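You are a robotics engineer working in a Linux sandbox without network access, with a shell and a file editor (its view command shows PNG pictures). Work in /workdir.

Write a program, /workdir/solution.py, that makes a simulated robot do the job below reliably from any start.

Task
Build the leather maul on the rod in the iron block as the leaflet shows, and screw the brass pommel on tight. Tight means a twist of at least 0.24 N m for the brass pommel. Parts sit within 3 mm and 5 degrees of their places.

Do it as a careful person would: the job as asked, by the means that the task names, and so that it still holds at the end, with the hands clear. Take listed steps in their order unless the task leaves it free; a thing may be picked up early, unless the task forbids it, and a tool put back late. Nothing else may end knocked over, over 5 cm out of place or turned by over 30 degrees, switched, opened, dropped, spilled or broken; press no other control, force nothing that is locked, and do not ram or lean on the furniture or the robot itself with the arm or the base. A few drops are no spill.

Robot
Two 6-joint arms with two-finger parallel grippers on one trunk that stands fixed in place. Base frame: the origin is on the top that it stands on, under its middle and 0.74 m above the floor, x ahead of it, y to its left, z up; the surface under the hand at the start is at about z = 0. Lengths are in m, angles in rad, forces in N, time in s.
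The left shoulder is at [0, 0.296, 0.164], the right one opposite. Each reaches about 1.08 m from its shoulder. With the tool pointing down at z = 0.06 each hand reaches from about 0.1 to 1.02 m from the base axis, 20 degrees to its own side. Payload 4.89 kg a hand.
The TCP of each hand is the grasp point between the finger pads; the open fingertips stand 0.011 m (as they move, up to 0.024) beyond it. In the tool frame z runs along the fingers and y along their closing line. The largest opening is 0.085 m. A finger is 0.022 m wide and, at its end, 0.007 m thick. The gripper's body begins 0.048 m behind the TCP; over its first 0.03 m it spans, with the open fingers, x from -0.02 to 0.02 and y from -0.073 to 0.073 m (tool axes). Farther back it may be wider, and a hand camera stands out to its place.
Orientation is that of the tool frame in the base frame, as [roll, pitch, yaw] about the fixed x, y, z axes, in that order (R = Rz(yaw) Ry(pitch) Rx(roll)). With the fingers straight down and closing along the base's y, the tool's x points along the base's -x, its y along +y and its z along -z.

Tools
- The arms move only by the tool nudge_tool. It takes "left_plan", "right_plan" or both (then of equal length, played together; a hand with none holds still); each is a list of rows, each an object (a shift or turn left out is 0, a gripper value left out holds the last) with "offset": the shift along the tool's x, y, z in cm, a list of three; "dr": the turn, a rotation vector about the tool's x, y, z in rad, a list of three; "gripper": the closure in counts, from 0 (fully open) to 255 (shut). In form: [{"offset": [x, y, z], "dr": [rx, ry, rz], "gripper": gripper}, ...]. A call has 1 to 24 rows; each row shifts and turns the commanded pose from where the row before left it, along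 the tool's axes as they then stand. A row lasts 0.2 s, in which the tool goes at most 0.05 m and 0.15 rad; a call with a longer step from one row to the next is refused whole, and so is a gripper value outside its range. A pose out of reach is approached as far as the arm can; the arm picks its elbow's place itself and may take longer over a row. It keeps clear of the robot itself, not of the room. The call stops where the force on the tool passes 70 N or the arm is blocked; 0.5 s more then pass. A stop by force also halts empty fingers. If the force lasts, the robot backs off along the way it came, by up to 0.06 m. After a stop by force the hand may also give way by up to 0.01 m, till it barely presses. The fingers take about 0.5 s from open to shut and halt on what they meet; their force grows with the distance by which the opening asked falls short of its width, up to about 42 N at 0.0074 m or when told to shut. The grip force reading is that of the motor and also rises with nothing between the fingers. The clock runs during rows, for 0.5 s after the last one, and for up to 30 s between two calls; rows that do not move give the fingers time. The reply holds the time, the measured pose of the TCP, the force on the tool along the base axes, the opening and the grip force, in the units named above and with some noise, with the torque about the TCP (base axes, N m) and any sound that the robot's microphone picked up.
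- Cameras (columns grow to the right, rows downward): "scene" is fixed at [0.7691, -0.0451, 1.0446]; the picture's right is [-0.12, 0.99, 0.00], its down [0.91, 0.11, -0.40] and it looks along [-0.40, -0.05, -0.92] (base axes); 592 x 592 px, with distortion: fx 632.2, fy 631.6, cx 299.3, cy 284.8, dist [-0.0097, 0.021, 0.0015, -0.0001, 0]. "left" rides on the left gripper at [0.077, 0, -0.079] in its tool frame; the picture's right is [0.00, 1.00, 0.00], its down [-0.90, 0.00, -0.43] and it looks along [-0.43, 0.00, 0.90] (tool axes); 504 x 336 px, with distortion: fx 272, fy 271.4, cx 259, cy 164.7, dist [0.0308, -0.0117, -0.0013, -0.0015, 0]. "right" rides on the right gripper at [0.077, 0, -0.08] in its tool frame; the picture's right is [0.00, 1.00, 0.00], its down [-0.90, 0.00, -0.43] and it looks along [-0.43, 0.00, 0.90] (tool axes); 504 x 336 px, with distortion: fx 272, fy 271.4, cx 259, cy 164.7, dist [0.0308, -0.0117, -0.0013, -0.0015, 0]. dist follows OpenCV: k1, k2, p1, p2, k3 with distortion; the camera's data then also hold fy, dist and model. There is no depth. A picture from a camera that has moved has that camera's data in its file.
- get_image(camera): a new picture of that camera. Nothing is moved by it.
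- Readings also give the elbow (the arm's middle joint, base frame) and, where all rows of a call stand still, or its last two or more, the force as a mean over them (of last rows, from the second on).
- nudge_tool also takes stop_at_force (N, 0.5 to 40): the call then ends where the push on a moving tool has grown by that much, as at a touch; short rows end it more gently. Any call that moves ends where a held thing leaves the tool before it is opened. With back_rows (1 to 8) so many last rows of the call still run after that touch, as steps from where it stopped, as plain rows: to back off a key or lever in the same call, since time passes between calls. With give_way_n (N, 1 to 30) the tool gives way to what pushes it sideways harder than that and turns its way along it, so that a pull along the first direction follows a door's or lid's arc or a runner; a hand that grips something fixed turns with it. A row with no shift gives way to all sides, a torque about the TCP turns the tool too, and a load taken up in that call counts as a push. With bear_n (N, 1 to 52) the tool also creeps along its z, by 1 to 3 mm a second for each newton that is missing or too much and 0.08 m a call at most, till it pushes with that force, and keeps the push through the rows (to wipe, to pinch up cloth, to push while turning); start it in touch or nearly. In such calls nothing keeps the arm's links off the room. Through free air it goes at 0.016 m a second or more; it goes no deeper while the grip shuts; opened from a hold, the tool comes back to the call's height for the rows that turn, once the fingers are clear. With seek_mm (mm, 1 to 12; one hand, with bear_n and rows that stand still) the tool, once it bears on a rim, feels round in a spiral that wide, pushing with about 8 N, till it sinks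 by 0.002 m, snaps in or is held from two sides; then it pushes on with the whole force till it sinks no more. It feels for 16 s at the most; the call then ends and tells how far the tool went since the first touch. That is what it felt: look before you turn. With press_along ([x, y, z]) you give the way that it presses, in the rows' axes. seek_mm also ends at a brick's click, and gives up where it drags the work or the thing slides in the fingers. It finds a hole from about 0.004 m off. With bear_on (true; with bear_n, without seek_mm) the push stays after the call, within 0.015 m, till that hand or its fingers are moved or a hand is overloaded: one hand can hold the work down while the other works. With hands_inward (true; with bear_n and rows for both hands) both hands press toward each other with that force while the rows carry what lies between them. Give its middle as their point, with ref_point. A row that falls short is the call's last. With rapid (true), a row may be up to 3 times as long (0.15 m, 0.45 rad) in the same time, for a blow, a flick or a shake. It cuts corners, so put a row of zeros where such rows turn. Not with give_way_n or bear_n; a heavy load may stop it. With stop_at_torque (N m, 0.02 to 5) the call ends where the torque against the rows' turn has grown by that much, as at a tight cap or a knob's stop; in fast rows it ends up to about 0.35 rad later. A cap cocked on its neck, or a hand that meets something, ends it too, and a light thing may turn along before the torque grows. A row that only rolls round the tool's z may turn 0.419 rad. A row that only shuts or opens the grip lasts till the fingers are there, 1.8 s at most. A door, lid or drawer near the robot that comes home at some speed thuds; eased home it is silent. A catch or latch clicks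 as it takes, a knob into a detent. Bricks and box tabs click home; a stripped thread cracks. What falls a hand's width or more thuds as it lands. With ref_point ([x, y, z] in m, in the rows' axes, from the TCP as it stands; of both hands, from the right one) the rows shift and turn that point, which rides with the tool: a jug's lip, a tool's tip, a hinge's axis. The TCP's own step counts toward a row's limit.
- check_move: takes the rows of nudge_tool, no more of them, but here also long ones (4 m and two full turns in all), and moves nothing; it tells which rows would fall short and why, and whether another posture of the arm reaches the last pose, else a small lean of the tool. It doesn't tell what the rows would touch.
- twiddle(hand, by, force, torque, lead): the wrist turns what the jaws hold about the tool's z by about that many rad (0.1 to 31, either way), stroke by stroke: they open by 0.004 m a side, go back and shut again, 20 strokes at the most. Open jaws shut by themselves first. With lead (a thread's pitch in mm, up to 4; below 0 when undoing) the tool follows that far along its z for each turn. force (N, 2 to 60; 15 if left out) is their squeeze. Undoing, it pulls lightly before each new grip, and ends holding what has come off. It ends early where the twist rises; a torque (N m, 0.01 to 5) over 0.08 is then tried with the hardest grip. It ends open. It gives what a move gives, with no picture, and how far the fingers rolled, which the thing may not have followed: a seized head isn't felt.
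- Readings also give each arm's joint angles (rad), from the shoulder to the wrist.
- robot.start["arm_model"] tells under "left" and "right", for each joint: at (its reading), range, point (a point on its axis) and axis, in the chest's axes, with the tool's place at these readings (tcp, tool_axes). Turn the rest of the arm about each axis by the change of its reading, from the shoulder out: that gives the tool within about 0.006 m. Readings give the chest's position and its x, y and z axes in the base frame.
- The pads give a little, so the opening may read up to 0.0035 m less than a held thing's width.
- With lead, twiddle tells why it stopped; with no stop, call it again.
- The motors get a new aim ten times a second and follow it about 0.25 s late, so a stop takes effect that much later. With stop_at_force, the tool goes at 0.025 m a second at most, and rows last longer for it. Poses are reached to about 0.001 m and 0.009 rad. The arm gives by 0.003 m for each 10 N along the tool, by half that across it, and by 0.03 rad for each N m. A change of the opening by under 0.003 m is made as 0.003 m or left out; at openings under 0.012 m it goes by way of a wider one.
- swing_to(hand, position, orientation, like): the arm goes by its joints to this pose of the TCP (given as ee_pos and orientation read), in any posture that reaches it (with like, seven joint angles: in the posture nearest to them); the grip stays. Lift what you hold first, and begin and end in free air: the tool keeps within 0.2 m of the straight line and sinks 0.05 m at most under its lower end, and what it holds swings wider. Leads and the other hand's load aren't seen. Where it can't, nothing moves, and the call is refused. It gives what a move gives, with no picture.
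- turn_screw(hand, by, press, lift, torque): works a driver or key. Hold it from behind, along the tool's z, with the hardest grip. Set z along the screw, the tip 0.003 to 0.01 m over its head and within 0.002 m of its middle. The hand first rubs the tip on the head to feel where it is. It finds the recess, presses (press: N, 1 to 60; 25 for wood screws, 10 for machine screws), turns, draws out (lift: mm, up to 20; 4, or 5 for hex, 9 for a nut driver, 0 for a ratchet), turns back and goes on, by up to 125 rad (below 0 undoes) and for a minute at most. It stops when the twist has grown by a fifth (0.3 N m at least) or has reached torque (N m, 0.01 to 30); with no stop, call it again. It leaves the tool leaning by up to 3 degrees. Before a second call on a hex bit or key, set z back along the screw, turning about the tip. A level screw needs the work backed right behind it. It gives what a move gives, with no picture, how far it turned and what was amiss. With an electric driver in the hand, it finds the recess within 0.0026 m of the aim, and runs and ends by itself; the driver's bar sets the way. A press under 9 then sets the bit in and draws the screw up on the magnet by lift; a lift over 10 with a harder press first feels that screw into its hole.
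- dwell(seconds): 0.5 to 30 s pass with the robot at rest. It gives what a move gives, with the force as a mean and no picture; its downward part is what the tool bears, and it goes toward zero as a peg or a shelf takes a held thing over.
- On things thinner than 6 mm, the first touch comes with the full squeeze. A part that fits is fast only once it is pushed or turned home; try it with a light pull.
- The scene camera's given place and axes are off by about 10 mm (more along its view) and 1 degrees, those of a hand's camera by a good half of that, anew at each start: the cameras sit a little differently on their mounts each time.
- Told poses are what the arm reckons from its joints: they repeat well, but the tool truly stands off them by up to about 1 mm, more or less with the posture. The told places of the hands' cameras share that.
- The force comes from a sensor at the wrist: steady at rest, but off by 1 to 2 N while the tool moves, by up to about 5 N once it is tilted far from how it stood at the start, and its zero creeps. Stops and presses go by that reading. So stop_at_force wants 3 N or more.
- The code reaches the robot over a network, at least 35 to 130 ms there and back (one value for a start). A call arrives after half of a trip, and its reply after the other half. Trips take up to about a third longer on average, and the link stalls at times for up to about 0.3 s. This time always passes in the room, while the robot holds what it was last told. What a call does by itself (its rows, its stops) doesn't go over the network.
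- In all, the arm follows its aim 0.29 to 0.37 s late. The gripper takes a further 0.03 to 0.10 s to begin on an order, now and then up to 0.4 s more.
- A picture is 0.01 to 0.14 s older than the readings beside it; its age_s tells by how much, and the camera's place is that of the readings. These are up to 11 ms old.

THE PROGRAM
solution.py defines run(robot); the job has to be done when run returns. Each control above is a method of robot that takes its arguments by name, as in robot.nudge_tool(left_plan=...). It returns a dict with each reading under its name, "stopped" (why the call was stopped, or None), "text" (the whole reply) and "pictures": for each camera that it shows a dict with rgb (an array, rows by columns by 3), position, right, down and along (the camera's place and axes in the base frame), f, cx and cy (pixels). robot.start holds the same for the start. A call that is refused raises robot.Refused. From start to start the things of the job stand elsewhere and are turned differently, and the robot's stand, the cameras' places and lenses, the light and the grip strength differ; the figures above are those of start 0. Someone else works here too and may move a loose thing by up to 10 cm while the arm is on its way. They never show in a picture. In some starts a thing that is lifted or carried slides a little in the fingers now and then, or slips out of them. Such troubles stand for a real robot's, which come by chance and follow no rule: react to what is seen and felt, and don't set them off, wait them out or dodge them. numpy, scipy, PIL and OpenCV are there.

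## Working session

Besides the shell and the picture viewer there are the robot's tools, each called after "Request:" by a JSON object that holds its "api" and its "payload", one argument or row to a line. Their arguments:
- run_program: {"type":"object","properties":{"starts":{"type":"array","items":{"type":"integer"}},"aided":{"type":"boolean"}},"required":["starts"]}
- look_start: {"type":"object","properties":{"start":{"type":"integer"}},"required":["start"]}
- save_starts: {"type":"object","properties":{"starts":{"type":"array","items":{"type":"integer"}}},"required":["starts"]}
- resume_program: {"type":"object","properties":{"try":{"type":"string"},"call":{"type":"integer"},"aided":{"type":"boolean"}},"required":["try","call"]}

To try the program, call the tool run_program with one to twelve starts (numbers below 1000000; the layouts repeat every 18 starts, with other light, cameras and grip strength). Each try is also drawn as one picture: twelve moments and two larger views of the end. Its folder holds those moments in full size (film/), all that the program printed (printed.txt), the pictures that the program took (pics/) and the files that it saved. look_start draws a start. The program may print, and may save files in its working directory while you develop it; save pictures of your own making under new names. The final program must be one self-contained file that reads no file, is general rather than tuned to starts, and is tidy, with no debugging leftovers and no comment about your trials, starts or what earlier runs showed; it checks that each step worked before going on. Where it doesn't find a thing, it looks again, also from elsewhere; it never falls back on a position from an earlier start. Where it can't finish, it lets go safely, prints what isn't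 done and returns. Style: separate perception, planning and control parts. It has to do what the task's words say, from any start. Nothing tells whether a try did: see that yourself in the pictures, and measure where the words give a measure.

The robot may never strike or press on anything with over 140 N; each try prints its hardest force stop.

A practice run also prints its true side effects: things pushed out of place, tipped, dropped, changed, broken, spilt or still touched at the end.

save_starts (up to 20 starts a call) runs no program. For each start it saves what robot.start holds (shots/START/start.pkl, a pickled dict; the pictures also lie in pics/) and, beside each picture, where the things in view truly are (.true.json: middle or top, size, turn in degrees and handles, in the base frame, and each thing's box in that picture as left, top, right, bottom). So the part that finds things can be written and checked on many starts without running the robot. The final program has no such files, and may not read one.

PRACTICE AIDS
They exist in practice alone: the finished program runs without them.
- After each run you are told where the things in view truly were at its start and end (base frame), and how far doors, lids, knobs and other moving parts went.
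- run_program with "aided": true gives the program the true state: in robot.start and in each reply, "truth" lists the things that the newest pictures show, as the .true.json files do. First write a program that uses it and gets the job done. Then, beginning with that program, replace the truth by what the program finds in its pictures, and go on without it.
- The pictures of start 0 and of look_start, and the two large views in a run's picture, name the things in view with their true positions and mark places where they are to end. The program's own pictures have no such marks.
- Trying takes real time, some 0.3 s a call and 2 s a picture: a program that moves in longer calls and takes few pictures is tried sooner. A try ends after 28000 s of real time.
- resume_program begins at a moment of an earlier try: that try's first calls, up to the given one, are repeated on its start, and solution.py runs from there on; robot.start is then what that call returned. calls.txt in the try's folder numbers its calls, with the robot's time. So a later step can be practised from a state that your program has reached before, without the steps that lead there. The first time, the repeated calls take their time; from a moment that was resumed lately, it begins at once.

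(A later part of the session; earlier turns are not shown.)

```bash
cd /workdir && cat src/a_base.py src/d_arm.py
```

```text
"""Build the leather maul: thread head, collar and grips on the rod, then screw the pommel on.

The file has four parts: shapes and geometry, perception, planning, control.
Lengths are in metres and angles in radians, in the base frame unless said otherwise.
"""
from copy import copy
from dataclasses import dataclass, field, replace

import cv2
import numpy as np
from scipy.spatial.transform import Rotation

# ======================================================================================
# Shapes and geometry
# ======================================================================================

UP = np.array([0.0, 0.0, 1.0])


@dataclass(frozen=True)
class Shape:
    """A turned part. Its profile lists (radius, height over its middle), from the foot up."""
    name: str
    material: str
    profile: tuple
    band: tuple = None          # the heights between which the pads should touch it
    bores: tuple = (0, 0)       # radius of the hole in its foot and in its top
    reversible: bool = False

    @property
    def radius(self):
        return max(r for r, _ in self.profile)

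    @property
    def height(self):
        return self.profile[-1][1] - self.profile[0][1]


HEAD = Shape("maul head", "white", ((0.025, -0.035), (0.028, -0.032), (0.028, 0.032), (0.025, 0.035)),
             band=(-0.01, 0.03), bores=(0.0064, 0.0064), reversible=True)
COLLAR = Shape("brass collar", "brass", ((0.021, -0.007), (0.021, 0.0016), (0.016, 0.007)),
               band=(-0.007, 0.001), bores=(0.0066, 0.0066))
BROWN = Shape("brown grip", "brown", ((0.0159, -0.016), (0.0159, 0.016)),
              band=(-0.008, 0.016), bores=(0.0064, 0.0064), reversible=True)
BLACK = replace(BROWN, name="black grip", material="black")
GREEN = replace(BROWN, name="green grip", material="green")
POMMEL = Shape("brass pommel", "brass", ((0.0162, -0.0125), (0.0167, -0.0114), (0.0169, 0.0035), (0.0146, 0.0081),
                                         (0.0112, 0.0105), (0.0065, 0.0118), (0.001, 0.0125)),
               band=(-0.0125, 0.002), bores=(0.005, 0))
LEAFLET_ORDER = (HEAD, COLLAR, BROWN, BLACK, GREEN, POMMEL)

BLOCK = Shape("iron block", "black", ((0.0597, -0.0135), (0.0597, 0.0135)))
FLANGE = Shape("flange", None, ((0.025, -0.002), (0.025, 0.002)))
TIP = Shape("threaded tip", None, ((0.0048, -0.007), (0.0048, 0.006), (0.0038, 0.007)))
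BOARD_TOP, BLOCK_TOP, FLANGE_TOP, ROD_TOP = 0.009, 0.036, 0.04, 0.232
ROD_RADIUS = 0.006
THREAD_START = 0.2265           # the height of the pommel's foot as it sits on the tip, not yet turned
BOARD_HALF = (0.23, 0.125)
LEAFLET_HALF_WIDTH, LEAFLET_LEAN, LEAFLET_TOP = 0.21, 0.141, 0.265


@dataclass
class Body:
    """A part at a place: its middle, and the direction from its foot to its top."""
    shape: Shape
    centre: np.ndarray
    axis: np.ndarray

    def moved(self, transform):
        return Body(self.shape, apply(transform, self.centre), transform[:3, :3] @ self.axis)

    def reversed(self):
        return Body(self.shape, self.centre, -self.axis)

    def at(self, height):
        return self.centre + height * self.axis

    def surface(self):
        """Points round all the part's rims."""
        circle = heading(np.arange(24) * np.pi / 12) @ frame(self.axis).T
        return np.vstack([self.at(height) + radius * circle for radius, height in self.shape.profile])

    def gap(self, points):
        """Distance of points from the cylinder round the part."""
        offset = points - self.centre
        height = offset @ self.axis
        radius = np.sqrt(np.maximum(np.sum(offset ** 2, -1) - height ** 2, 0))
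        return outside(np.stack([radius - self.shape.radius, np.abs(height) - self.shape.height / 2], -1))


@dataclass
class Room:
    """What is known of the table. The board's and the leaflet's x axes run along their long edges."""
    rod: np.ndarray = None
    board: np.ndarray = None
    leaflet: np.ndarray = None
    loose: dict = field(default_factory=dict)
    threaded: list = field(default_factory=list)

    def on_rod(self, shape, foot):
        return Body(shape, self.rod + (foot + shape.height / 2) * UP, UP)

    def seat(self, shape):
        """The part in its final place."""
        below = LEAFLET_ORDER[:LEAFLET_ORDER.index(shape)]
        return self.on_rod(shape, FLANGE_TOP + sum(s.height for s in below))

    def bare_rod(self):
        """The threaded tip, and what is still to be seen of the rod under it."""
        foot = FLANGE_TOP + sum(shape.height for shape in self.threaded)
        half = (ROD_TOP - TIP.height - foot) / 2
        shank = Shape("rod", None, ((ROD_RADIUS, -half), (ROD_RADIUS, half)))
        return [self.on_rod(TIP, ROD_TOP - TIP.height)] + ([self.on_rod(shank, foot)] if half > 0 else [])

    def stand(self):
        """The block, the rod and what is on it."""
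        base = [self.on_rod(BLOCK, BOARD_TOP), self.on_rod(FLANGE, BLOCK_TOP)]
        return base + self.bare_rod() + [self.seat(shape) for shape in self.threaded]

    def ground(self, spots):
        """The height of what a part would rest on at these spots."""
        on_board = np.all(np.abs(apply(np.linalg.inv(self.board), spots)[..., :2]) < BOARD_HALF, -1)
        on_block = np.linalg.norm((spots - self.rod)[..., :2], axis=-1) < BLOCK.radius
        return np.where(on_block, BLOCK_TOP, on_board * BOARD_TOP)

    def floor_gap(self, points):
        """Distance of points from the table and the board."""
        local = apply(np.linalg.inv(self.board), points)
        return np.minimum(points[..., 2], outside(np.abs(local) - [*BOARD_HALF, BOARD_TOP]))

    def leaflet_gap(self, points):
        """Distance of points from the leaflet, taken as a solid wedge."""
        along, back, up = np.moveaxis(apply(np.linalg.inv(self.leaflet), points), -1, 0)
        length = np.hypot(LEAFLET_LEAN, LEAFLET_TOP)
        front = (up * LEAFLET_LEAN - back * LEAFLET_TOP) / length
        slope = (up * LEAFLET_TOP + back * LEAFLET_LEAN) / length
        face = np.maximum(front, back - LEAFLET_LEAN * 1.2)
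        return outside(np.stack([np.abs(along) - LEAFLET_HALF_WIDTH, face, slope - length], -1))

    def standing_gap(self, points, without=None):
        """Distance of points from all that stands on the table, and from the low space that the leaflet hides."""
        bodies = self.stand() + [b for shape, b in self.loose.items() if shape is not without]
        _, back, up = np.moveaxis(apply(np.linalg.inv(self.leaflet), points), -1, 0)
        hidden = outside(np.stack([0.12 - back, up - 0.17], -1))
        return np.min([self.leaflet_gap(points), hidden] + [b.gap(points) for b in bodies], axis=0)


def outside(excess):
    """Signed distance from a box, given by how much a point exceeds each of its bounds."""
    return np.linalg.norm(np.maximum(excess, 0), axis=-1) + np.minimum(excess.max(-1), 0)


def unit(v):
    return v / np.maximum(np.linalg.norm(v, axis=-1, keepdims=True), 1e-12)


def heading(angle):
    """The level unit vector at this angle from the x axis."""
    return np.stack([np.cos(angle), np.sin(angle), np.zeros_like(angle)], -1)


def frame(axis, square_to=UP):
    """Axes whose z is the given axis and whose y is also square to the other vector, where that tells."""
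    y = np.cross(square_to, axis)
    y = unit(y if np.linalg.norm(y) > 1e-3 else np.cross(axis, np.roll(square_to, 1)))
    return np.column_stack([np.cross(y, axis), y, axis])


def angle_between(a, b):
    return np.arccos(np.clip(np.sum(a * b, -1), -1.0, 1.0))


def wrap(angle):
    return (angle + np.pi) % (2 * np.pi) - np.pi


def rotation(vector):
    return Rotation.from_rotvec(vector).as_matrix()


def pose(axes, position):
    """One 4 x 4 transform, or a stack of them."""
    out = np.zeros(np.broadcast_shapes(np.shape(axes)[:-2], np.shape(position)[:-1]) + (4, 4))
    out[..., :3, :3], out[..., :3, 3], out[..., 3, 3] = axes, position, 1.0
    return out


def apply(transform, points):
    return points @ transform[:3, :3].T + transform[:3, 3]


def shifted(transform, offset):
    return pose(transform[..., :3, :3], transform[..., :3, 3] + offset)


def straight(start, end, step=0.03, turn=0.12):
    """Poses along the straight way from start to end, without the start."""
    spin = Rotation.from_matrix(start[:3, :3].T @ end[:3, :3]).as_rotvec()
    shift = end[:3, 3] - start[:3, 3]
    count = max(1, int(np.ceil(max(np.linalg.norm(shift) / step, np.linalg.norm(spin) / turn))))
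    share = np.arange(1, count + 1)[:, None] / count
    return pose(start[:3, :3] @ rotation(share * spin), start[:3, 3] + share * shift)


def tool_axes(azimuth, lean):
    """Tool axes with the fingers down, then leaned towards the azimuth, which lowers the camera."""
    azimuth, lean = np.broadcast_arrays(np.asarray(azimuth, float), np.asarray(lean, float))
    ahead, sin, cos = heading(azimuth), np.sin(lean)[..., None], np.cos(lean)[..., None]
    x, z = -cos * ahead - sin * UP, sin * ahead - cos * UP
    return np.stack([x, np.cross(z, x), z], -1)


FINGER_HALF_WIDTH, FINGER_THICKNESS = 0.011, 0.007
FULL_OPENING = 0.085
CAMERA = np.array([0.077, 0.0, -0.079])


def fingertip(opening):
    """How far the fingertips stand beyond the TCP: they swing on links of 57 mm."""
    return 0.024 - 0.057 + np.sqrt(0.057 ** 2 - (opening / 2 - 0.0055) ** 2)


def lattice(xs, ys, zs):
    return np.array([(x, y, z) for x in xs for y in ys for z in zs])


def hand_spheres(opening):
    """Middles and radii of spheres that cover the gripper and its camera, in the tool frame."""
    tip, gap, back = fingertip(opening), opening / 2, opening / 2 + FINGER_THICKNESS
    links = np.vstack([lattice([0], [-y, y], [z]) for y, z in ((gap / 2 + 0.034, -0.045), (0.054, -0.07))])
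    groups = (
        (lattice([-FINGER_HALF_WIDTH, 0, FINGER_HALF_WIDTH], [-back, -gap, gap, back], [tip, tip - 0.013]), 0.0),
        (lattice([0], [-gap - 0.009, gap + 0.009], [tip - 0.024]), 0.012),
        (lattice([0], [-gap - 0.013, gap + 0.013], [tip - 0.042]), 0.016),
        (links, 0.022),
        (lattice([0], [-0.02, 0, 0.02], [-0.069, -0.09]), 0.022),
        (np.array([[0.081, 0, -0.1], [0.055, 0, -0.11]]), 0.022),
        (lattice([-0.043], [-0.008, 0.008], [-0.093, -0.11]), 0.014),
    )
    return np.vstack([p for p, _ in groups]), np.concatenate([[r] * len(p) for p, r in groups])


def carried(tools, points):
    """Where points of the tool frame are, for each of several tool poses."""
    return points @ np.swapaxes(tools[..., :3, :3], -1, -2) + tools[..., None, :3, 3]


# ======================================================================================
# Control
# ======================================================================================

class Setback(Exception):
    """A step did not work. It may be tried again after a new look."""


class Arm:
    """One arm with its gripper and camera."""
    ROWS_PER_CALL = 22
    OPENING_PER_COUNT = 0.000334

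    def __init__(self, robot, side, room):
        self.robot, self.side = robot, side
        self.model = ArmModel(robot.start, side)
        self.planner = Planner(self.model, room)
        self.readings = robot.start
        self.mount = np.eye(4)  # the camera's true place in its told frame
        self.light = None       # the camera's colour cast
        self.held = None        # the part in the fingers, in the tool frame

    @property
    def tool(self):
        axes = Rotation.from_euler("xyz", self.readings[f"{self.side}_orientation"]).as_matrix()
        return pose(axes, self.readings[f"{self.side}_ee_pos"])

    @property
    def joints(self):
        return np.array(self.readings[f"{self.side}_joint angles"])[ArmModel.JOINTS]

    @property
    def opening(self):
        return self.readings[f"{self.side}_opening"]

    @property
    def foot(self):
        """Where the middle of the held part's foot is, unless it has slid."""
        return apply(self.tool, self.held.at(-self.held.shape.height / 2))

    def rows(self, tools):
        """The plan that leads from the present pose through these poses."""
        steps = np.linalg.inv([self.tool, *tools[:-1]]) @ tools
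        turns = Rotation.from_matrix(steps[:, :3, :3]).as_rotvec()
        return [{"offset": (100 * step[:3, 3]).tolist(), "dr": turn.tolist()} for step, turn in zip(steps, turns)]

    def nudge(self, rows, **options):
        self.readings = self.robot.nudge_tool(**{f"{self.side}_plan": rows}, **options)
        return self.readings["stopped"]

    def follow(self, tools, **options):
        """Pass through the poses and come to rest. Returns why the robot stopped early, or None."""
        for first in range(0, len(tools), self.ROWS_PER_CALL):
            part = tools[first:first + self.ROWS_PER_CALL]
            rest = [{"offset": [0, 0, 0]}] * 2 if first + len(part) == len(tools) else []
            stopped = self.nudge(self.rows(part) + rest, **options)
            if stopped:
                return stopped
            if np.linalg.norm(self.tool[:3, 3] - part[-1][:3, 3]) > 0.008:
                return "the arm fell short"
        return None

    def slide(self, goal):
        """Go straight to a pose through free air."""
        stopped = self.follow(straight(self.tool, goal))
        if stopped:
            raise Setback(stopped)

    def feel(self, goal, force, step=0.004):
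        """Go straight to a pose, slowly. Returns whether a touch ended the move."""
        return self.follow(straight(self.tool, goal, step), stop_at_force=force) is not None

    def allows(self, tools):
        """Whether the robot itself finds that it can pass through these poses."""
        picked = tools[np.unique(np.linspace(0, len(tools) - 1, self.ROWS_PER_CALL).round().astype(int))]
        return "fall short" not in self.robot.check_move(**{f"{self.side}_plan": self.rows(picked)})["text"]

    def go(self, moves):
        """Travel to the start of the first of these moves that can be made, and return that move."""
        for move in moves[:12]:
            route = self.planner.route(self.joints, self.model.solve(move.start)[0], self.opening, self.held)
            if route is not None and self.allows(np.concatenate([route, [move.end]])):
                stopped = self.follow(route)
                if stopped:
                    raise Setback(stopped)
                return move
        raise Setback(f"no clear way for the {self.side} arm")

    def set_opening(self, width):
        counts = (FULL_OPENING - width) / self.OPENING_PER_COUNT
        self.nudge([{"gripper": int(np.clip(round(counts), 0, 255))}])

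    def grip(self, held):
        """Shut the fingers on a part that is expected there in the tool frame."""
        self.set_opening(0.0)
        self.held = held
        if abs(self.opening - 2 * held.shape.radius) > 0.004:
            self.release()
            raise Setback(f"the fingers did not get the {held.shape.name}")

    def check_grip(self):
        if self.opening < self.held.shape.radius:
            raise Setback(f"the {self.held.shape.name} slipped out")

    def foot_at(self, point):
        """The present pose, shifted so that the middle of the held part's foot is at that point."""
        return shifted(self.tool, point - self.foot)

    def release(self):
        self.set_opening(2 * self.held.shape.radius + 0.014)
        self.held = None

    def lay_down(self):
        """Let go where the hand is: lower what is still in the fingers until it rests on something."""
        if self.held is not None and self.opening > self.held.shape.radius:
            above = self.tool
            self.feel(shifted(above, (0.02 - above[2, 3]) * UP), 4.0)
            self.release()
            self.follow(straight(self.tool, above))
        self.held = None

    def twiddle(self, angle, torque, pitch):
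        """Screw in what is between the fingers. Returns whether the twist was reached."""
        self.readings = self.robot.twiddle(hand=self.side, by=angle, force=15, torque=torque, lead=pitch)
        return "rose to the torque" in (self.readings["stopped"] or "")

    def rise(self, height):
        """Lift the hand, drawing it in if the arm is too short."""
        self.follow(self.model.place(self.planner.steps(self.joints, self.model.raised(self.joints, height)))[0])

    def park(self):
        """Draw the hand up and back, out of the other arm's way."""
        folded = np.array([self.joints[0], -0.45, 1.1, 0.65, np.pi / 2, 0.0])
        if abs(folded[0]) < np.pi / 2 and np.abs(self.joints - folded).max() > 0.1:
            self.rise(0.1)
            tool = self.model.place(folded)[0]
            self.go([Move(tool, tool, 0.0, self.opening)])

    def spheres(self):
        """Middles and radii of spheres that cover the arm as it stands."""
        tool, links, link_radii = self.model.place(self.joints)
        hand, hand_radii = hand_spheres(FULL_OPENING)
        return np.vstack([links, apply(tool, hand)]), np.concatenate([link_radii, hand_radii])

    def look(self):
        picture = self.robot.get_image(camera=self.side)["pictures"][self.side]
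        return View(picture, self.light, self.mount, self.tool, self.opening)

    def look_at(self, target, standoff, lean, azimuth=None):
        self.go(self.planner.views(target, standoff, lean, azimuth, self.joints))
        return self.look()
```

```bash
cd /workdir && cat src/c_plan.py; cat dev/w1.py
```

```text
# ======================================================================================
# Planning
# ======================================================================================

def pad_contact(tools, body):
    """For each tool pose, the length over which the pads would touch the part's band."""
    low, high = body.shape.band
    line = carried(np.linalg.inv(tools), body.at(np.linspace(low, high, 30)[:, None]))
    depth = fingertip(2 * body.shape.radius) - line[..., 2]
    touching = (np.abs(line[..., 0]) < FINGER_HALF_WIDTH + 0.001) & (depth > -0.001) & (depth < 0.035)
    return touching.mean(-1) * (high - low)


def body_spheres(body):
    """Spheres that cover a part."""
    radius = min(body.shape.radius, body.shape.height / 2, 0.012)
    ring = (body.shape.radius - radius) * heading(np.arange(8) * np.pi / 4) @ frame(body.axis).T
    reach = body.shape.height / 2 - radius
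    points = np.vstack([body.at(h) + ring for h in (-reach, 0.0, reach)])
    return points, np.full(len(points), radius + 0.002)


class ArmModel:
    """Closed-form model of an arm, elbow up. The left arm is the right one's mirror image."""
    UPPER_ARM, FOREARM, SIDESTEP, WRIST, TOOL = 0.425, 0.392, 0.134, 0.1, 0.242
    REACH = 0.811
    UPPER, WRIST_SPHERES = slice(0, 19), slice(36, None)
    JOINTS = [0, 1, 3, 4, 5, 6]

    def __init__(self, start, side):
        model = start["arm_model"][side]
        self.mirror = np.array([1.0, 1.0 if side == "right" else -1.0, 1.0])
        self.shoulder = (np.array(model["point"][0]) + start["chest position"]) * self.mirror
        self.limits = np.array(model["range"])[self.JOINTS]

    def fold(self, out, up):
        """Shoulder and elbow angles that put the forearm's end there, and whether it is in reach."""
        a, b = self.UPPER_ARM, self.FOREARM
        elbow = np.arccos(np.clip((out ** 2 + up ** 2 - a ** 2 - b ** 2) / (2 * a * b), -1, 1))
        lift = np.arctan2(out, up) - np.arctan2(b * np.sin(elbow), a + b * np.cos(elbow))
        return lift, elbow, np.hypot(out, up) <= self.REACH

    def raised(self, joints, rise):
        """The posture with the hand that much higher, and drawn in if the arm is too short for that."""
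        _, lift, elbow = joints[:3]
        out = self.UPPER_ARM * np.sin(lift) + self.FOREARM * np.sin(lift + elbow)
        up = self.UPPER_ARM * np.cos(lift) + self.FOREARM * np.cos(lift + elbow) + rise
        out = min(out, np.sqrt(max(self.REACH ** 2 - up ** 2, 0)))
        change = np.array(self.fold(out, up)[:2]) - [lift, elbow]
        return joints + [0, *change, change.sum(), 0, 0]

    def solve(self, tool):
        """Joint angles for tool poses, and whether each lies well within the arm's range."""
        x, z = tool[..., :3, 0] * self.mirror, tool[..., :3, 2] * self.mirror
        wrist = tool[..., :3, 3] * self.mirror - self.TOOL * z - self.shoulder
        distance = np.hypot(wrist[..., 0], wrist[..., 1])
        base = np.arctan2(wrist[..., 1], wrist[..., 0]) - np.arcsin(np.minimum(1, self.SIDESTEP / distance))
        ahead = heading(base)
        side = np.cross(UP, ahead)
        link = unit(np.cross(z, side))
        end = wrist - self.WRIST * link
        lift, elbow, reached = self.fold(np.sum(end * ahead, -1), end[..., 2])
        middle = self.limits[3].mean()
        pitch = wrap(np.arctan2(link[..., 2], np.sum(link * ahead, -1)) + lift + elbow - middle) + middle
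        swing = angle_between(z, side)
        roll = np.arctan2(np.sum(np.cross(x, link) * z, -1), -np.sum(link * x, -1))
        joints = np.stack([base, lift, elbow, pitch, swing, roll], -1)
        inside = np.all((joints > self.limits[:, 0] + 0.08) & (joints < self.limits[:, 1] - 0.08), -1)
        return joints, inside & reached & (np.sin(swing) > 0.3) & (distance > 0.17)

    def place(self, joints):
        """Tool poses for joint angles, and middles and radii of spheres that cover the links."""
        base, lift, elbow, pitch, swing, roll = (joints[..., k, None] for k in range(6))
        ahead = heading(base[..., 0])
        side = np.cross(UP, ahead)

        def leaning(angle):
            return np.sin(angle) * ahead + np.cos(angle) * UP

        bend = self.shoulder + self.UPPER_ARM * leaning(lift)
        end = bend + self.FOREARM * leaning(lift + elbow)
        link = leaning(np.pi / 2 - pitch + lift + elbow)
        corner = end + self.SIDESTEP * side
        wrist = corner + self.WRIST * link
        z = np.cos(swing) * side + np.sin(swing) * np.cross(side, link)
        x = np.sin(roll) * np.cross(link, z) - np.cos(roll) * link
        capsules = (
            (self.shoulder + 0.09 * side, self.shoulder + 0.15 * side, 0.06, 3),
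            (self.shoulder + 0.138 * side, bend + 0.138 * side, 0.048, 16),
            (bend + 0.02 * side, bend + 0.147 * side, 0.058, 4),
            (bend + 0.007 * side, end + 0.007 * side, 0.042, 13),
            (end - 0.015 * side, corner, 0.044, 5),
            (corner - 0.015 * link, wrist, 0.044, 4),
            (wrist - 0.02 * z, wrist + 0.115 * z, 0.041, 6),
        )
        points = np.concatenate([np.linspace(a, b, n, axis=-2) for a, b, _, n in capsules], -2) * self.mirror
        radii = np.concatenate([[r] * n for _, _, r, n in capsules])
        tcp, x, z = (wrist + self.TOOL * z) * self.mirror, x * self.mirror, z * self.mirror
        return pose(np.stack([x, np.cross(z, x), z], -1), tcp), points, radii


@dataclass
class Move:
    """A straight move of the hand, from a pose in free air to a pose at work."""
    start: np.ndarray
    end: np.ndarray
    cost: float
    opening: float
    part: Body = None           # what a grasp takes

    def resembles(self, other):
        change = np.linalg.inv(self.end) @ other.end
        return np.linalg.norm(change[:3, 3]) < 0.015 and Rotation.from_matrix(change[:3, :3]).magnitude() < 0.5


class Planner:
    """Chooses poses and routes for one arm that keep it clear of the room and of the robot."""
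    AZIMUTHS = np.radians(np.arange(-180, 180, 10))
    HEADROOM = 0.28
    HOVER = 0.065

    def __init__(self, model, room):
        self.model, self.room = model, room
        self.other_arm = np.zeros((0, 3)), np.zeros(0)
        self.leaflet_slack = 0.0

    def robot_gap(self, points, radii, links, link_radii):
        """Distance of the wrist and the hand from the pole, both arms' bases and links."""
        upper = ArmModel.UPPER
        own = np.linalg.norm(points[..., None, :] - links[..., None, upper, :][..., ::3, :], axis=-1)
        other = np.linalg.norm(points[..., None, :] - self.other_arm[0][::3], axis=-1)
        posts = [outside(np.stack([np.linalg.norm(points[..., :2] - xy, axis=-1) - 0.07, points[..., 2] - top], -1))
                 for xy, top in (([0, 0], 2.0), ((self.model.shoulder * self.model.mirror)[:2], 0.25))]
        gaps = [(own - link_radii[upper][::3]).min(-1), (other - self.other_arm[1][::3]).min(-1, initial=1), *posts]
        return (np.min(gaps, axis=0) - radii).min(-1) - 0.03

    def clearance(self, joints, opening, load=None, without=None):
        """For each posture, the least distance of arm, hand and load from what they must not touch."""
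        tools, links, link_radii = self.model.place(joints)
        hand, hand_radii = hand_spheres(opening)
        if load is not None:
            hand, hand_radii = (np.concatenate(pair) for pair in zip((hand, hand_radii), body_spheres(load)))
        first, wrist = ArmModel.UPPER.stop, ArmModel.WRIST_SPHERES.start - ArmModel.UPPER.stop
        points = np.concatenate([links[..., first:, :], carried(tools, hand)], -2)
        radii = np.concatenate([link_radii[first:] + 0.005, hand_radii])
        gap = self.robot_gap(points[..., wrist::2, :], radii[wrist::2], links, link_radii)
        if self.room.leaflet is None:
            return np.minimum(gap, (points[..., 2] - radii).min(-1) - self.HEADROOM)
        standing = (self.room.standing_gap(points, without) - radii).min(-1)
        upper_arm = (self.room.leaflet_gap(links[..., :first, :]) - link_radii[:first]).min(-1) + self.leaflet_slack
        floor = (self.room.floor_gap(points) - radii).min(-1)
        return np.min([gap, standing, upper_arm, np.where(floor > 0.001, 1.0, floor - 0.001)], axis=0)

    def moves(self, starts, ends, opening, costs=0.0, without=None, near=None):
        """The possible ones of these straight moves, the roomiest and easiest first."""
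        shares = np.linspace(0, 1, 4)[:, None, None]
        joints, possible = self.model.solve(shifted(starts, shares * (ends - starts)[:, :3, 3]))
        possible = possible.all(0) & (np.ptp(joints, axis=0).max(-1) < 1.5)
        gap = np.full(len(starts), -1.0)
        if possible.any():
            gap[possible] = self.clearance(joints[:, possible], opening, without=without).min(0)
        costs = costs + 0.03 / (np.clip(gap, 0, 0.04) + 0.005) + 0.5 * np.cos(joints[-1, :, 4]) ** 2
        if near is not None:
            costs = costs + 0.1 * np.linalg.norm(joints[0] - near, axis=-1)
        return [Move(starts[i], ends[i], costs[i], opening) for i in np.argsort(costs) if gap[i] > 0.003]

    def route(self, start, goal, opening, load=None):
        """Tool poses from one posture to another, over what is in the way. None if there is no way."""
        ends = np.array([start, goal])
        heights = self.model.place(ends)[0][:, 2, 3]
        needed = min(0.02, self.clearance(ends, opening, load).min() - 0.002)
        for level in (0.0, 0.15, 0.2, 0.26, 0.32, 0.38, 0.45):
            up, down = (self.model.raised(q, max(level - z, 0)) for q, z in zip(ends, heights))
            path = np.vstack([self.steps(a, b) for a, b in ((start, up), (up, down), (down, goal))])
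            if self.clearance(path, opening, load).min() >= needed:
                return self.model.place(path)[0]
        return None

    def steps(self, start, goal):
        """Postures on the way from one to another, each a row's length from the last."""
        tools = self.model.place(np.linspace(start, goal, 21))[0]
        shift = np.linalg.norm(np.diff(tools[:, :3, 3], axis=0), axis=-1).max()
        turn = Rotation.from_matrix(np.swapaxes(tools[:-1, :3, :3], 1, 2) @ tools[1:, :3, :3]).magnitude().max()
        return np.linspace(start, goal, int(20 * max(shift / 0.035, turn / 0.12)) + 2)[1:]

    def views(self, target, standoff, lean, azimuth, near):
        """Poses that show the target ahead of the fingers, the nearest to this distance, lean and azimuth first."""
        azimuths, leans, farther = lattice(self.AZIMUTHS, np.radians(np.arange(-30, 51, 10)), [0, 0.1, 0.25]).T
        axes = tool_axes(azimuths, leans)
        tools = pose(axes, target - (standoff + farther[:, None]) * axes[..., 2])
        costs = 2 * np.abs(leans - lean) + 15 * farther
        if azimuth is not None:
            costs = costs + 2 * np.abs(wrap(azimuths - azimuth))
        if self.room.leaflet is not None:
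            sight = np.linspace(carried(tools, CAMERA[None])[:, 0], target, 14, axis=1)
            far = np.linalg.norm(sight - target, axis=-1) > 0.05
            costs = costs + 2.0 * np.any(far & (self.room.standing_gap(sight) < 0.015), axis=1)
        return self.moves(tools, tools, FULL_OPENING, costs, near=near)

    def grasps(self, body, lean, near):
        """Ways down to a part that take it across its axis, with the fingers at this lean to the axis."""
        shape, width, found = body.shape, 2 * body.shape.radius, []
        for end in (body, body.reversed()) if shape.reversible else (body,):
            axes = frame(end.axis) @ tool_axes(self.AZIMUTHS, lean)
            axes = axes[(np.abs(axes[:, 2, 1]) < 0.35) & (axes[:, 2, 2] < -0.3)]
            if not len(axes):
                continue
            tools = pose(axes, end.at(np.mean(shape.band)) - (fingertip(width) - 0.013) * axes[..., 2])
            pads = hand_spheres(width + 0.006)[0][:24]
            for _ in range(4):
                lack = 0.0022 - self.room.floor_gap(carried(tools, pads)).min(-1)
                tools = shifted(tools, np.maximum(lack, 0)[:, None] * (UP - axes[:, 2:, 1] * axes[..., 1]))
            touch = pad_contact(tools, end)
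            costs = 0.004 / (np.minimum(touch, 0.02) + 0.001) + 3 * np.abs(axes[:, 2, 1])
            for play, extra in ((0.024, 0.0), (0.012, 1.0)):
                hand, radii = hand_spheres(width + play)
                fits = (touch > 0.0035) & ((body.gap(carried(tools, hand)) - radii).min(-1) > 0)
                moves = self.moves(shifted(tools[fits], self.HOVER * UP), tools[fits], width + play,
                                   costs[fits] + extra, without=shape, near=near)
                found += [replace(move, part=end) for move in moves]
        return sorted(found, key=lambda move: move.cost)

    def holding(self, held, centres, tilt):
        """Tool poses, at all azimuths, that put the held part's middle there, tilted so far from upright."""
        turns = rotation(self.AZIMUTHS[:, None] * UP) @ rotation([0.0, tilt, 0.0])
        axes = turns @ frame(held.axis, np.cross(held.axis, [0.0, 1.0, 0.0]) * -1).T
        return pose(axes, np.reshape(centres, (-1, 1, 3)) - axes @ held.centre).reshape(-1, 4, 4)

    def threadings(self, held, near=None):
        """Ways down the rod for a held part."""
        above, seat = self.room.on_rod(held.shape, ROD_TOP + 0.025), self.room.seat(held.shape)
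        starts, ends = (self.holding(held, centre, 0.0) for centre in (above.centre, seat.at(0.004)))
        return self.moves(starts, ends, 2 * held.shape.radius + 0.012, without=held.shape, near=near)

    def set_downs(self, held, tilt, near=None):
        """Ways to put a held part on a free spot of the board, on the side of the left arm."""
        shape, home = held.shape, self.room.rod + [0.0, 0.15, 0.0]
        spots = apply(self.room.board, lattice(np.linspace(-0.19, 0.19, 11), np.linspace(-0.085, 0.085, 5), [BOARD_TOP]))
        free = self.room.standing_gap(spots + 0.015 * UP, without=shape) - shape.radius
        costs = 0.05 / np.clip(free, 0.005, 0.07) + 4 * np.linalg.norm(spots - home, axis=-1)
        best = [i for i in np.argsort(costs) if free[i] > 0.025][:24]
        height = abs(np.cos(tilt)) * shape.height / 2 + abs(np.sin(tilt)) * shape.radius
        ends = self.holding(held, spots[best] + (height + 0.002) * UP, tilt)
        return self.moves(shifted(ends, self.HOVER * UP), ends, 2 * shape.radius + 0.012,
                          np.repeat(costs[best], len(self.AZIMUTHS)), without=shape, near=near)

    def deliveries(self, held, tilt):
        return self.threadings(held) if tilt is None else self.set_downs(held, tilt)

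    def screwings(self, near):
        """Ways straight down over the pommel as it sits on the rod."""
        ends = pose(tool_axes(self.AZIMUTHS, 0.0), self.room.rod + (THREAD_START + fingertip(0.034) + 0.003) * UP)
        return self.moves(shifted(ends, 0.04 * UP), ends, 2 * POMMEL.radius + 0.016, near=near)


def gripped(body, tool):
    """The part in the tool frame, once the pads have centred it between them."""
    held = body.moved(np.linalg.inv(tool))
    return Body(body.shape, held.centre * [1, 0, 1], unit(held.axis * [1, 0, 1]))


def entry_offsets():
    """Spots at which to try a part on the rod, along and across the pads, the likeliest first."""
    spots = lattice(np.arange(-6, 7), np.arange(-2, 3), [0])[:, :2] @ np.array([[1, 0], [0.5, 0.87]]) * 0.0026
    return spots[np.argsort(np.linalg.norm(spots * [0.45, 1], axis=1), kind="stable")[:21]]


def choose_grasps(left, right, body, failed):
    """Which arm takes the part, by which grasps, and at what tilt it sets it down: None if it goes on the rod.

    The left arm does the building. What it cannot thread as it lies is first set down where it can,
    and what is upside down is turned over by way of its side. Grasps like those that failed come last.
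    """
    from_top = np.radians([40, 50, 60, 30, 70, 20, 0, -20, -40, -60, -70, -80])
    from_foot = np.radians([135, -135, 120, -120, 150, -150])
    plans = [(left, None, from_top), (left, 0.0, from_top), (right, 0.0, from_top)]
    plans += [(arm, tilt, from_foot) for arm in (left, right) for tilt in (np.pi / 2, -np.pi / 2)]
    for arm, tilt, leans in plans:
        found = []
        for rank, lean in enumerate(leans):
            grasps = arm.planner.grasps(body, lean, arm.joints)
            if grasps and arm.planner.deliveries(gripped(grasps[0].part, grasps[0].end), tilt):
                found += [replace(grasp, cost=grasp.cost + 0.15 * rank + 3 * sum(map(grasp.resembles, failed)))
                          for grasp in grasps]
        if found:
            return arm, sorted(found, key=lambda grasp: grasp.cost), tilt
    return None


# ---- dev wrapper
import pickle, time, traceback
np.set_printoptions(precision=1, suppress=True, linewidth=200)
NAMES = dict(zip([s.name for s in LEAFLET_ORDER], ['maul head','brass collar','brown leather grip','black leather grip','green leather grip','brass pommel']))
TR = {}; LOG = []; DET = open('detail.txt', 'w'); JOB = [None]; STEP = ['']
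def note(*a): _print(*a, file=DET, flush=True)
_print = print; SET = []
def print(*a): SET.append(str(a[0])); note('  PRINT', *a)
def mm(v): return np.round(np.array(v) * 1000, 1)
def true(name): return np.array(TR[name]['centre']) if name in TR else np.full(3, np.nan)
def deg(b): return 'tilt %.0f' % np.degrees(np.arccos(np.clip(b.axis[2], -1, 1)))
class Spy:
    def __init__(s, r): s.r = r; s.start = r.start; s.Refused = r.Refused; s.n = 0; s.t = 0
    def __getattr__(s, k):
        def f(**kw):
            rep = getattr(s.r, k)(**kw); s.n += 1; s.t = rep.get('t', s.t); J = JOB[0]; side = J.arm.side
            for t in rep.get('truth') or []: TR[t['name']] = t
            if k == 'get_image' and kw['camera'] == 'left' and len(LOG) < 160: LOG.append(dict(n=s.n, tag=STEP[-1], pic=rep['pictures']['left'], tool=J.left.tool, opening=J.left.opening, truth={t['name']: t for t in rep.get('truth') or []}, threaded=len(J.room.threaded), mount=J.left.mount, light=J.left.light, room=(J.room.rod, J.room.board, J.room.leaflet), loose={x.name: (b.centre, b.axis) for x, b in J.room.loose.items()}))
            extra = [l for l in rep['text'].split('\n') if l and not l.startswith(('left', 'right', 'chest', 't:', 'stopped'))] if k in ('nudge_tool', 'twiddle', 'swing_to') else []
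            st = (rep.get('stopped') or '').split(';')[0].replace('the force on the tool changed by as much as was asked', 'FORCE')
            if k != 'check_move' and (st or extra): note('    #%d' % s.n, k, st, extra, 'p', mm(rep[side + '_ee_pos']), 'F', rep[side + '_wrist_force'], 'w', rep[side + '_opening'])
            return rep
        return f
def wrap_method(name):
    old = getattr(Job, name)
    def new(self, *a):
        STEP.append(name); note('#%d t%.0f' % (self.robot.n, self.robot.t), name, self.arm.side, *[x.name for x in a if isinstance(x, Shape)]); n0 = self.robot.n
        if name == 'enter' and 'truth' in self.robot.start:
            self.left.look(); h = self.left.held; n = NAMES[h.shape.name]
            note('  HELD', h.shape.name, 'slid (tool)', mm(apply(np.linalg.inv(self.left.tool), true(n)) - h.centre), 'lean %.0f' % np.degrees(np.arctan2(-h.axis[0], -h.axis[2])), 'true tilt', TR.get(n, {}).get('tilt'))
        try: out = old(self, *a)
        finally: STEP.pop()
        if name == 'survey': note('  SURVEY rod err', mm(self.room.rod - true('iron block'))[:2], 'mount', mm(self.left.mount[:3, 3]), [(s.name.split()[s.material != 'brass' and 0 or s.material == 'brass'], float(np.round(np.linalg.norm(mm(b.centre - true(NAMES[s.name])))))) for s, b in self.room.loose.items()])
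        if name == 'locate': b = self.room.loose[a[0]]; note('  AT', a[0].name, mm(b.centre), 'err', mm(b.centre - true(NAMES[a[0].name])), deg(b), TR.get(NAMES[a[0].name], {}).get('tilt'))
        if name == 'enter': note('  ENTERED after', (self.robot.n - n0 - 2) // 3, 'foot', mm(self.arm.foot - self.room.rod))
        return out
    setattr(Job, name, new)
for n in 'survey locate check_seat put_on pick set_down thread enter tighten get_clear'.split(): wrap_method(n)
_init = Job.__init__
def init(self, robot): _init(self, robot); JOB[0] = self
Job.__init__ = init
_shows = shows
def shows(view, body, within):
    found, fit = fit_part([view], body, turns=(0, 0, 0)); core = body.centre + 0.6 * (body.surface() - body.centre); r = _shows(view, body, within)
    note('  SHOWS', r, STEP[-1], body.shape.name, 'col %.2f sup %.2f aside %.1f' % (shares([view], core[None], body.shape.material)[0, 0], fit.support, 1000 * np.linalg.norm(np.cross(found.centre - body.centre, unit(body.centre - view.eye)))), 'true off', mm(true(NAMES.get(body.shape.name)) - body.centre))
    return r
_cg = choose_grasps
def choose_grasps(*a):
    t = time.time(); r = _cg(*a); h = r and gripped(r[1][0].part, r[1][0].end)
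    note('  CHOICE', r and (r[0].side, r[2], len(r[1]), 'cost %.1f lean %.0f' % (r[1][0].cost, np.degrees(np.arctan2(-h.axis[0], -h.axis[2])))), '%.1fs' % (time.time() - t))
    return r
_run = run
def run(robot):
    spy = Spy(robot); t0 = time.process_time()
    try: _run(spy)
    except Exception: _print(traceback.format_exc()[-900:])
    finally:
        pickle.dump(LOG, open('log.pkl', 'wb'))
        short = [x.replace('Setback: ', '').replace('the ', '') if 'left the tool' not in x else 'LOST' for x in SET]
        _print('tight', JOB[0].tight, 'calls', spy.n, 't', spy.t, 'cpu', round(time.process_time() - t0), {x[:70]: short.count(x) for x in short})
```

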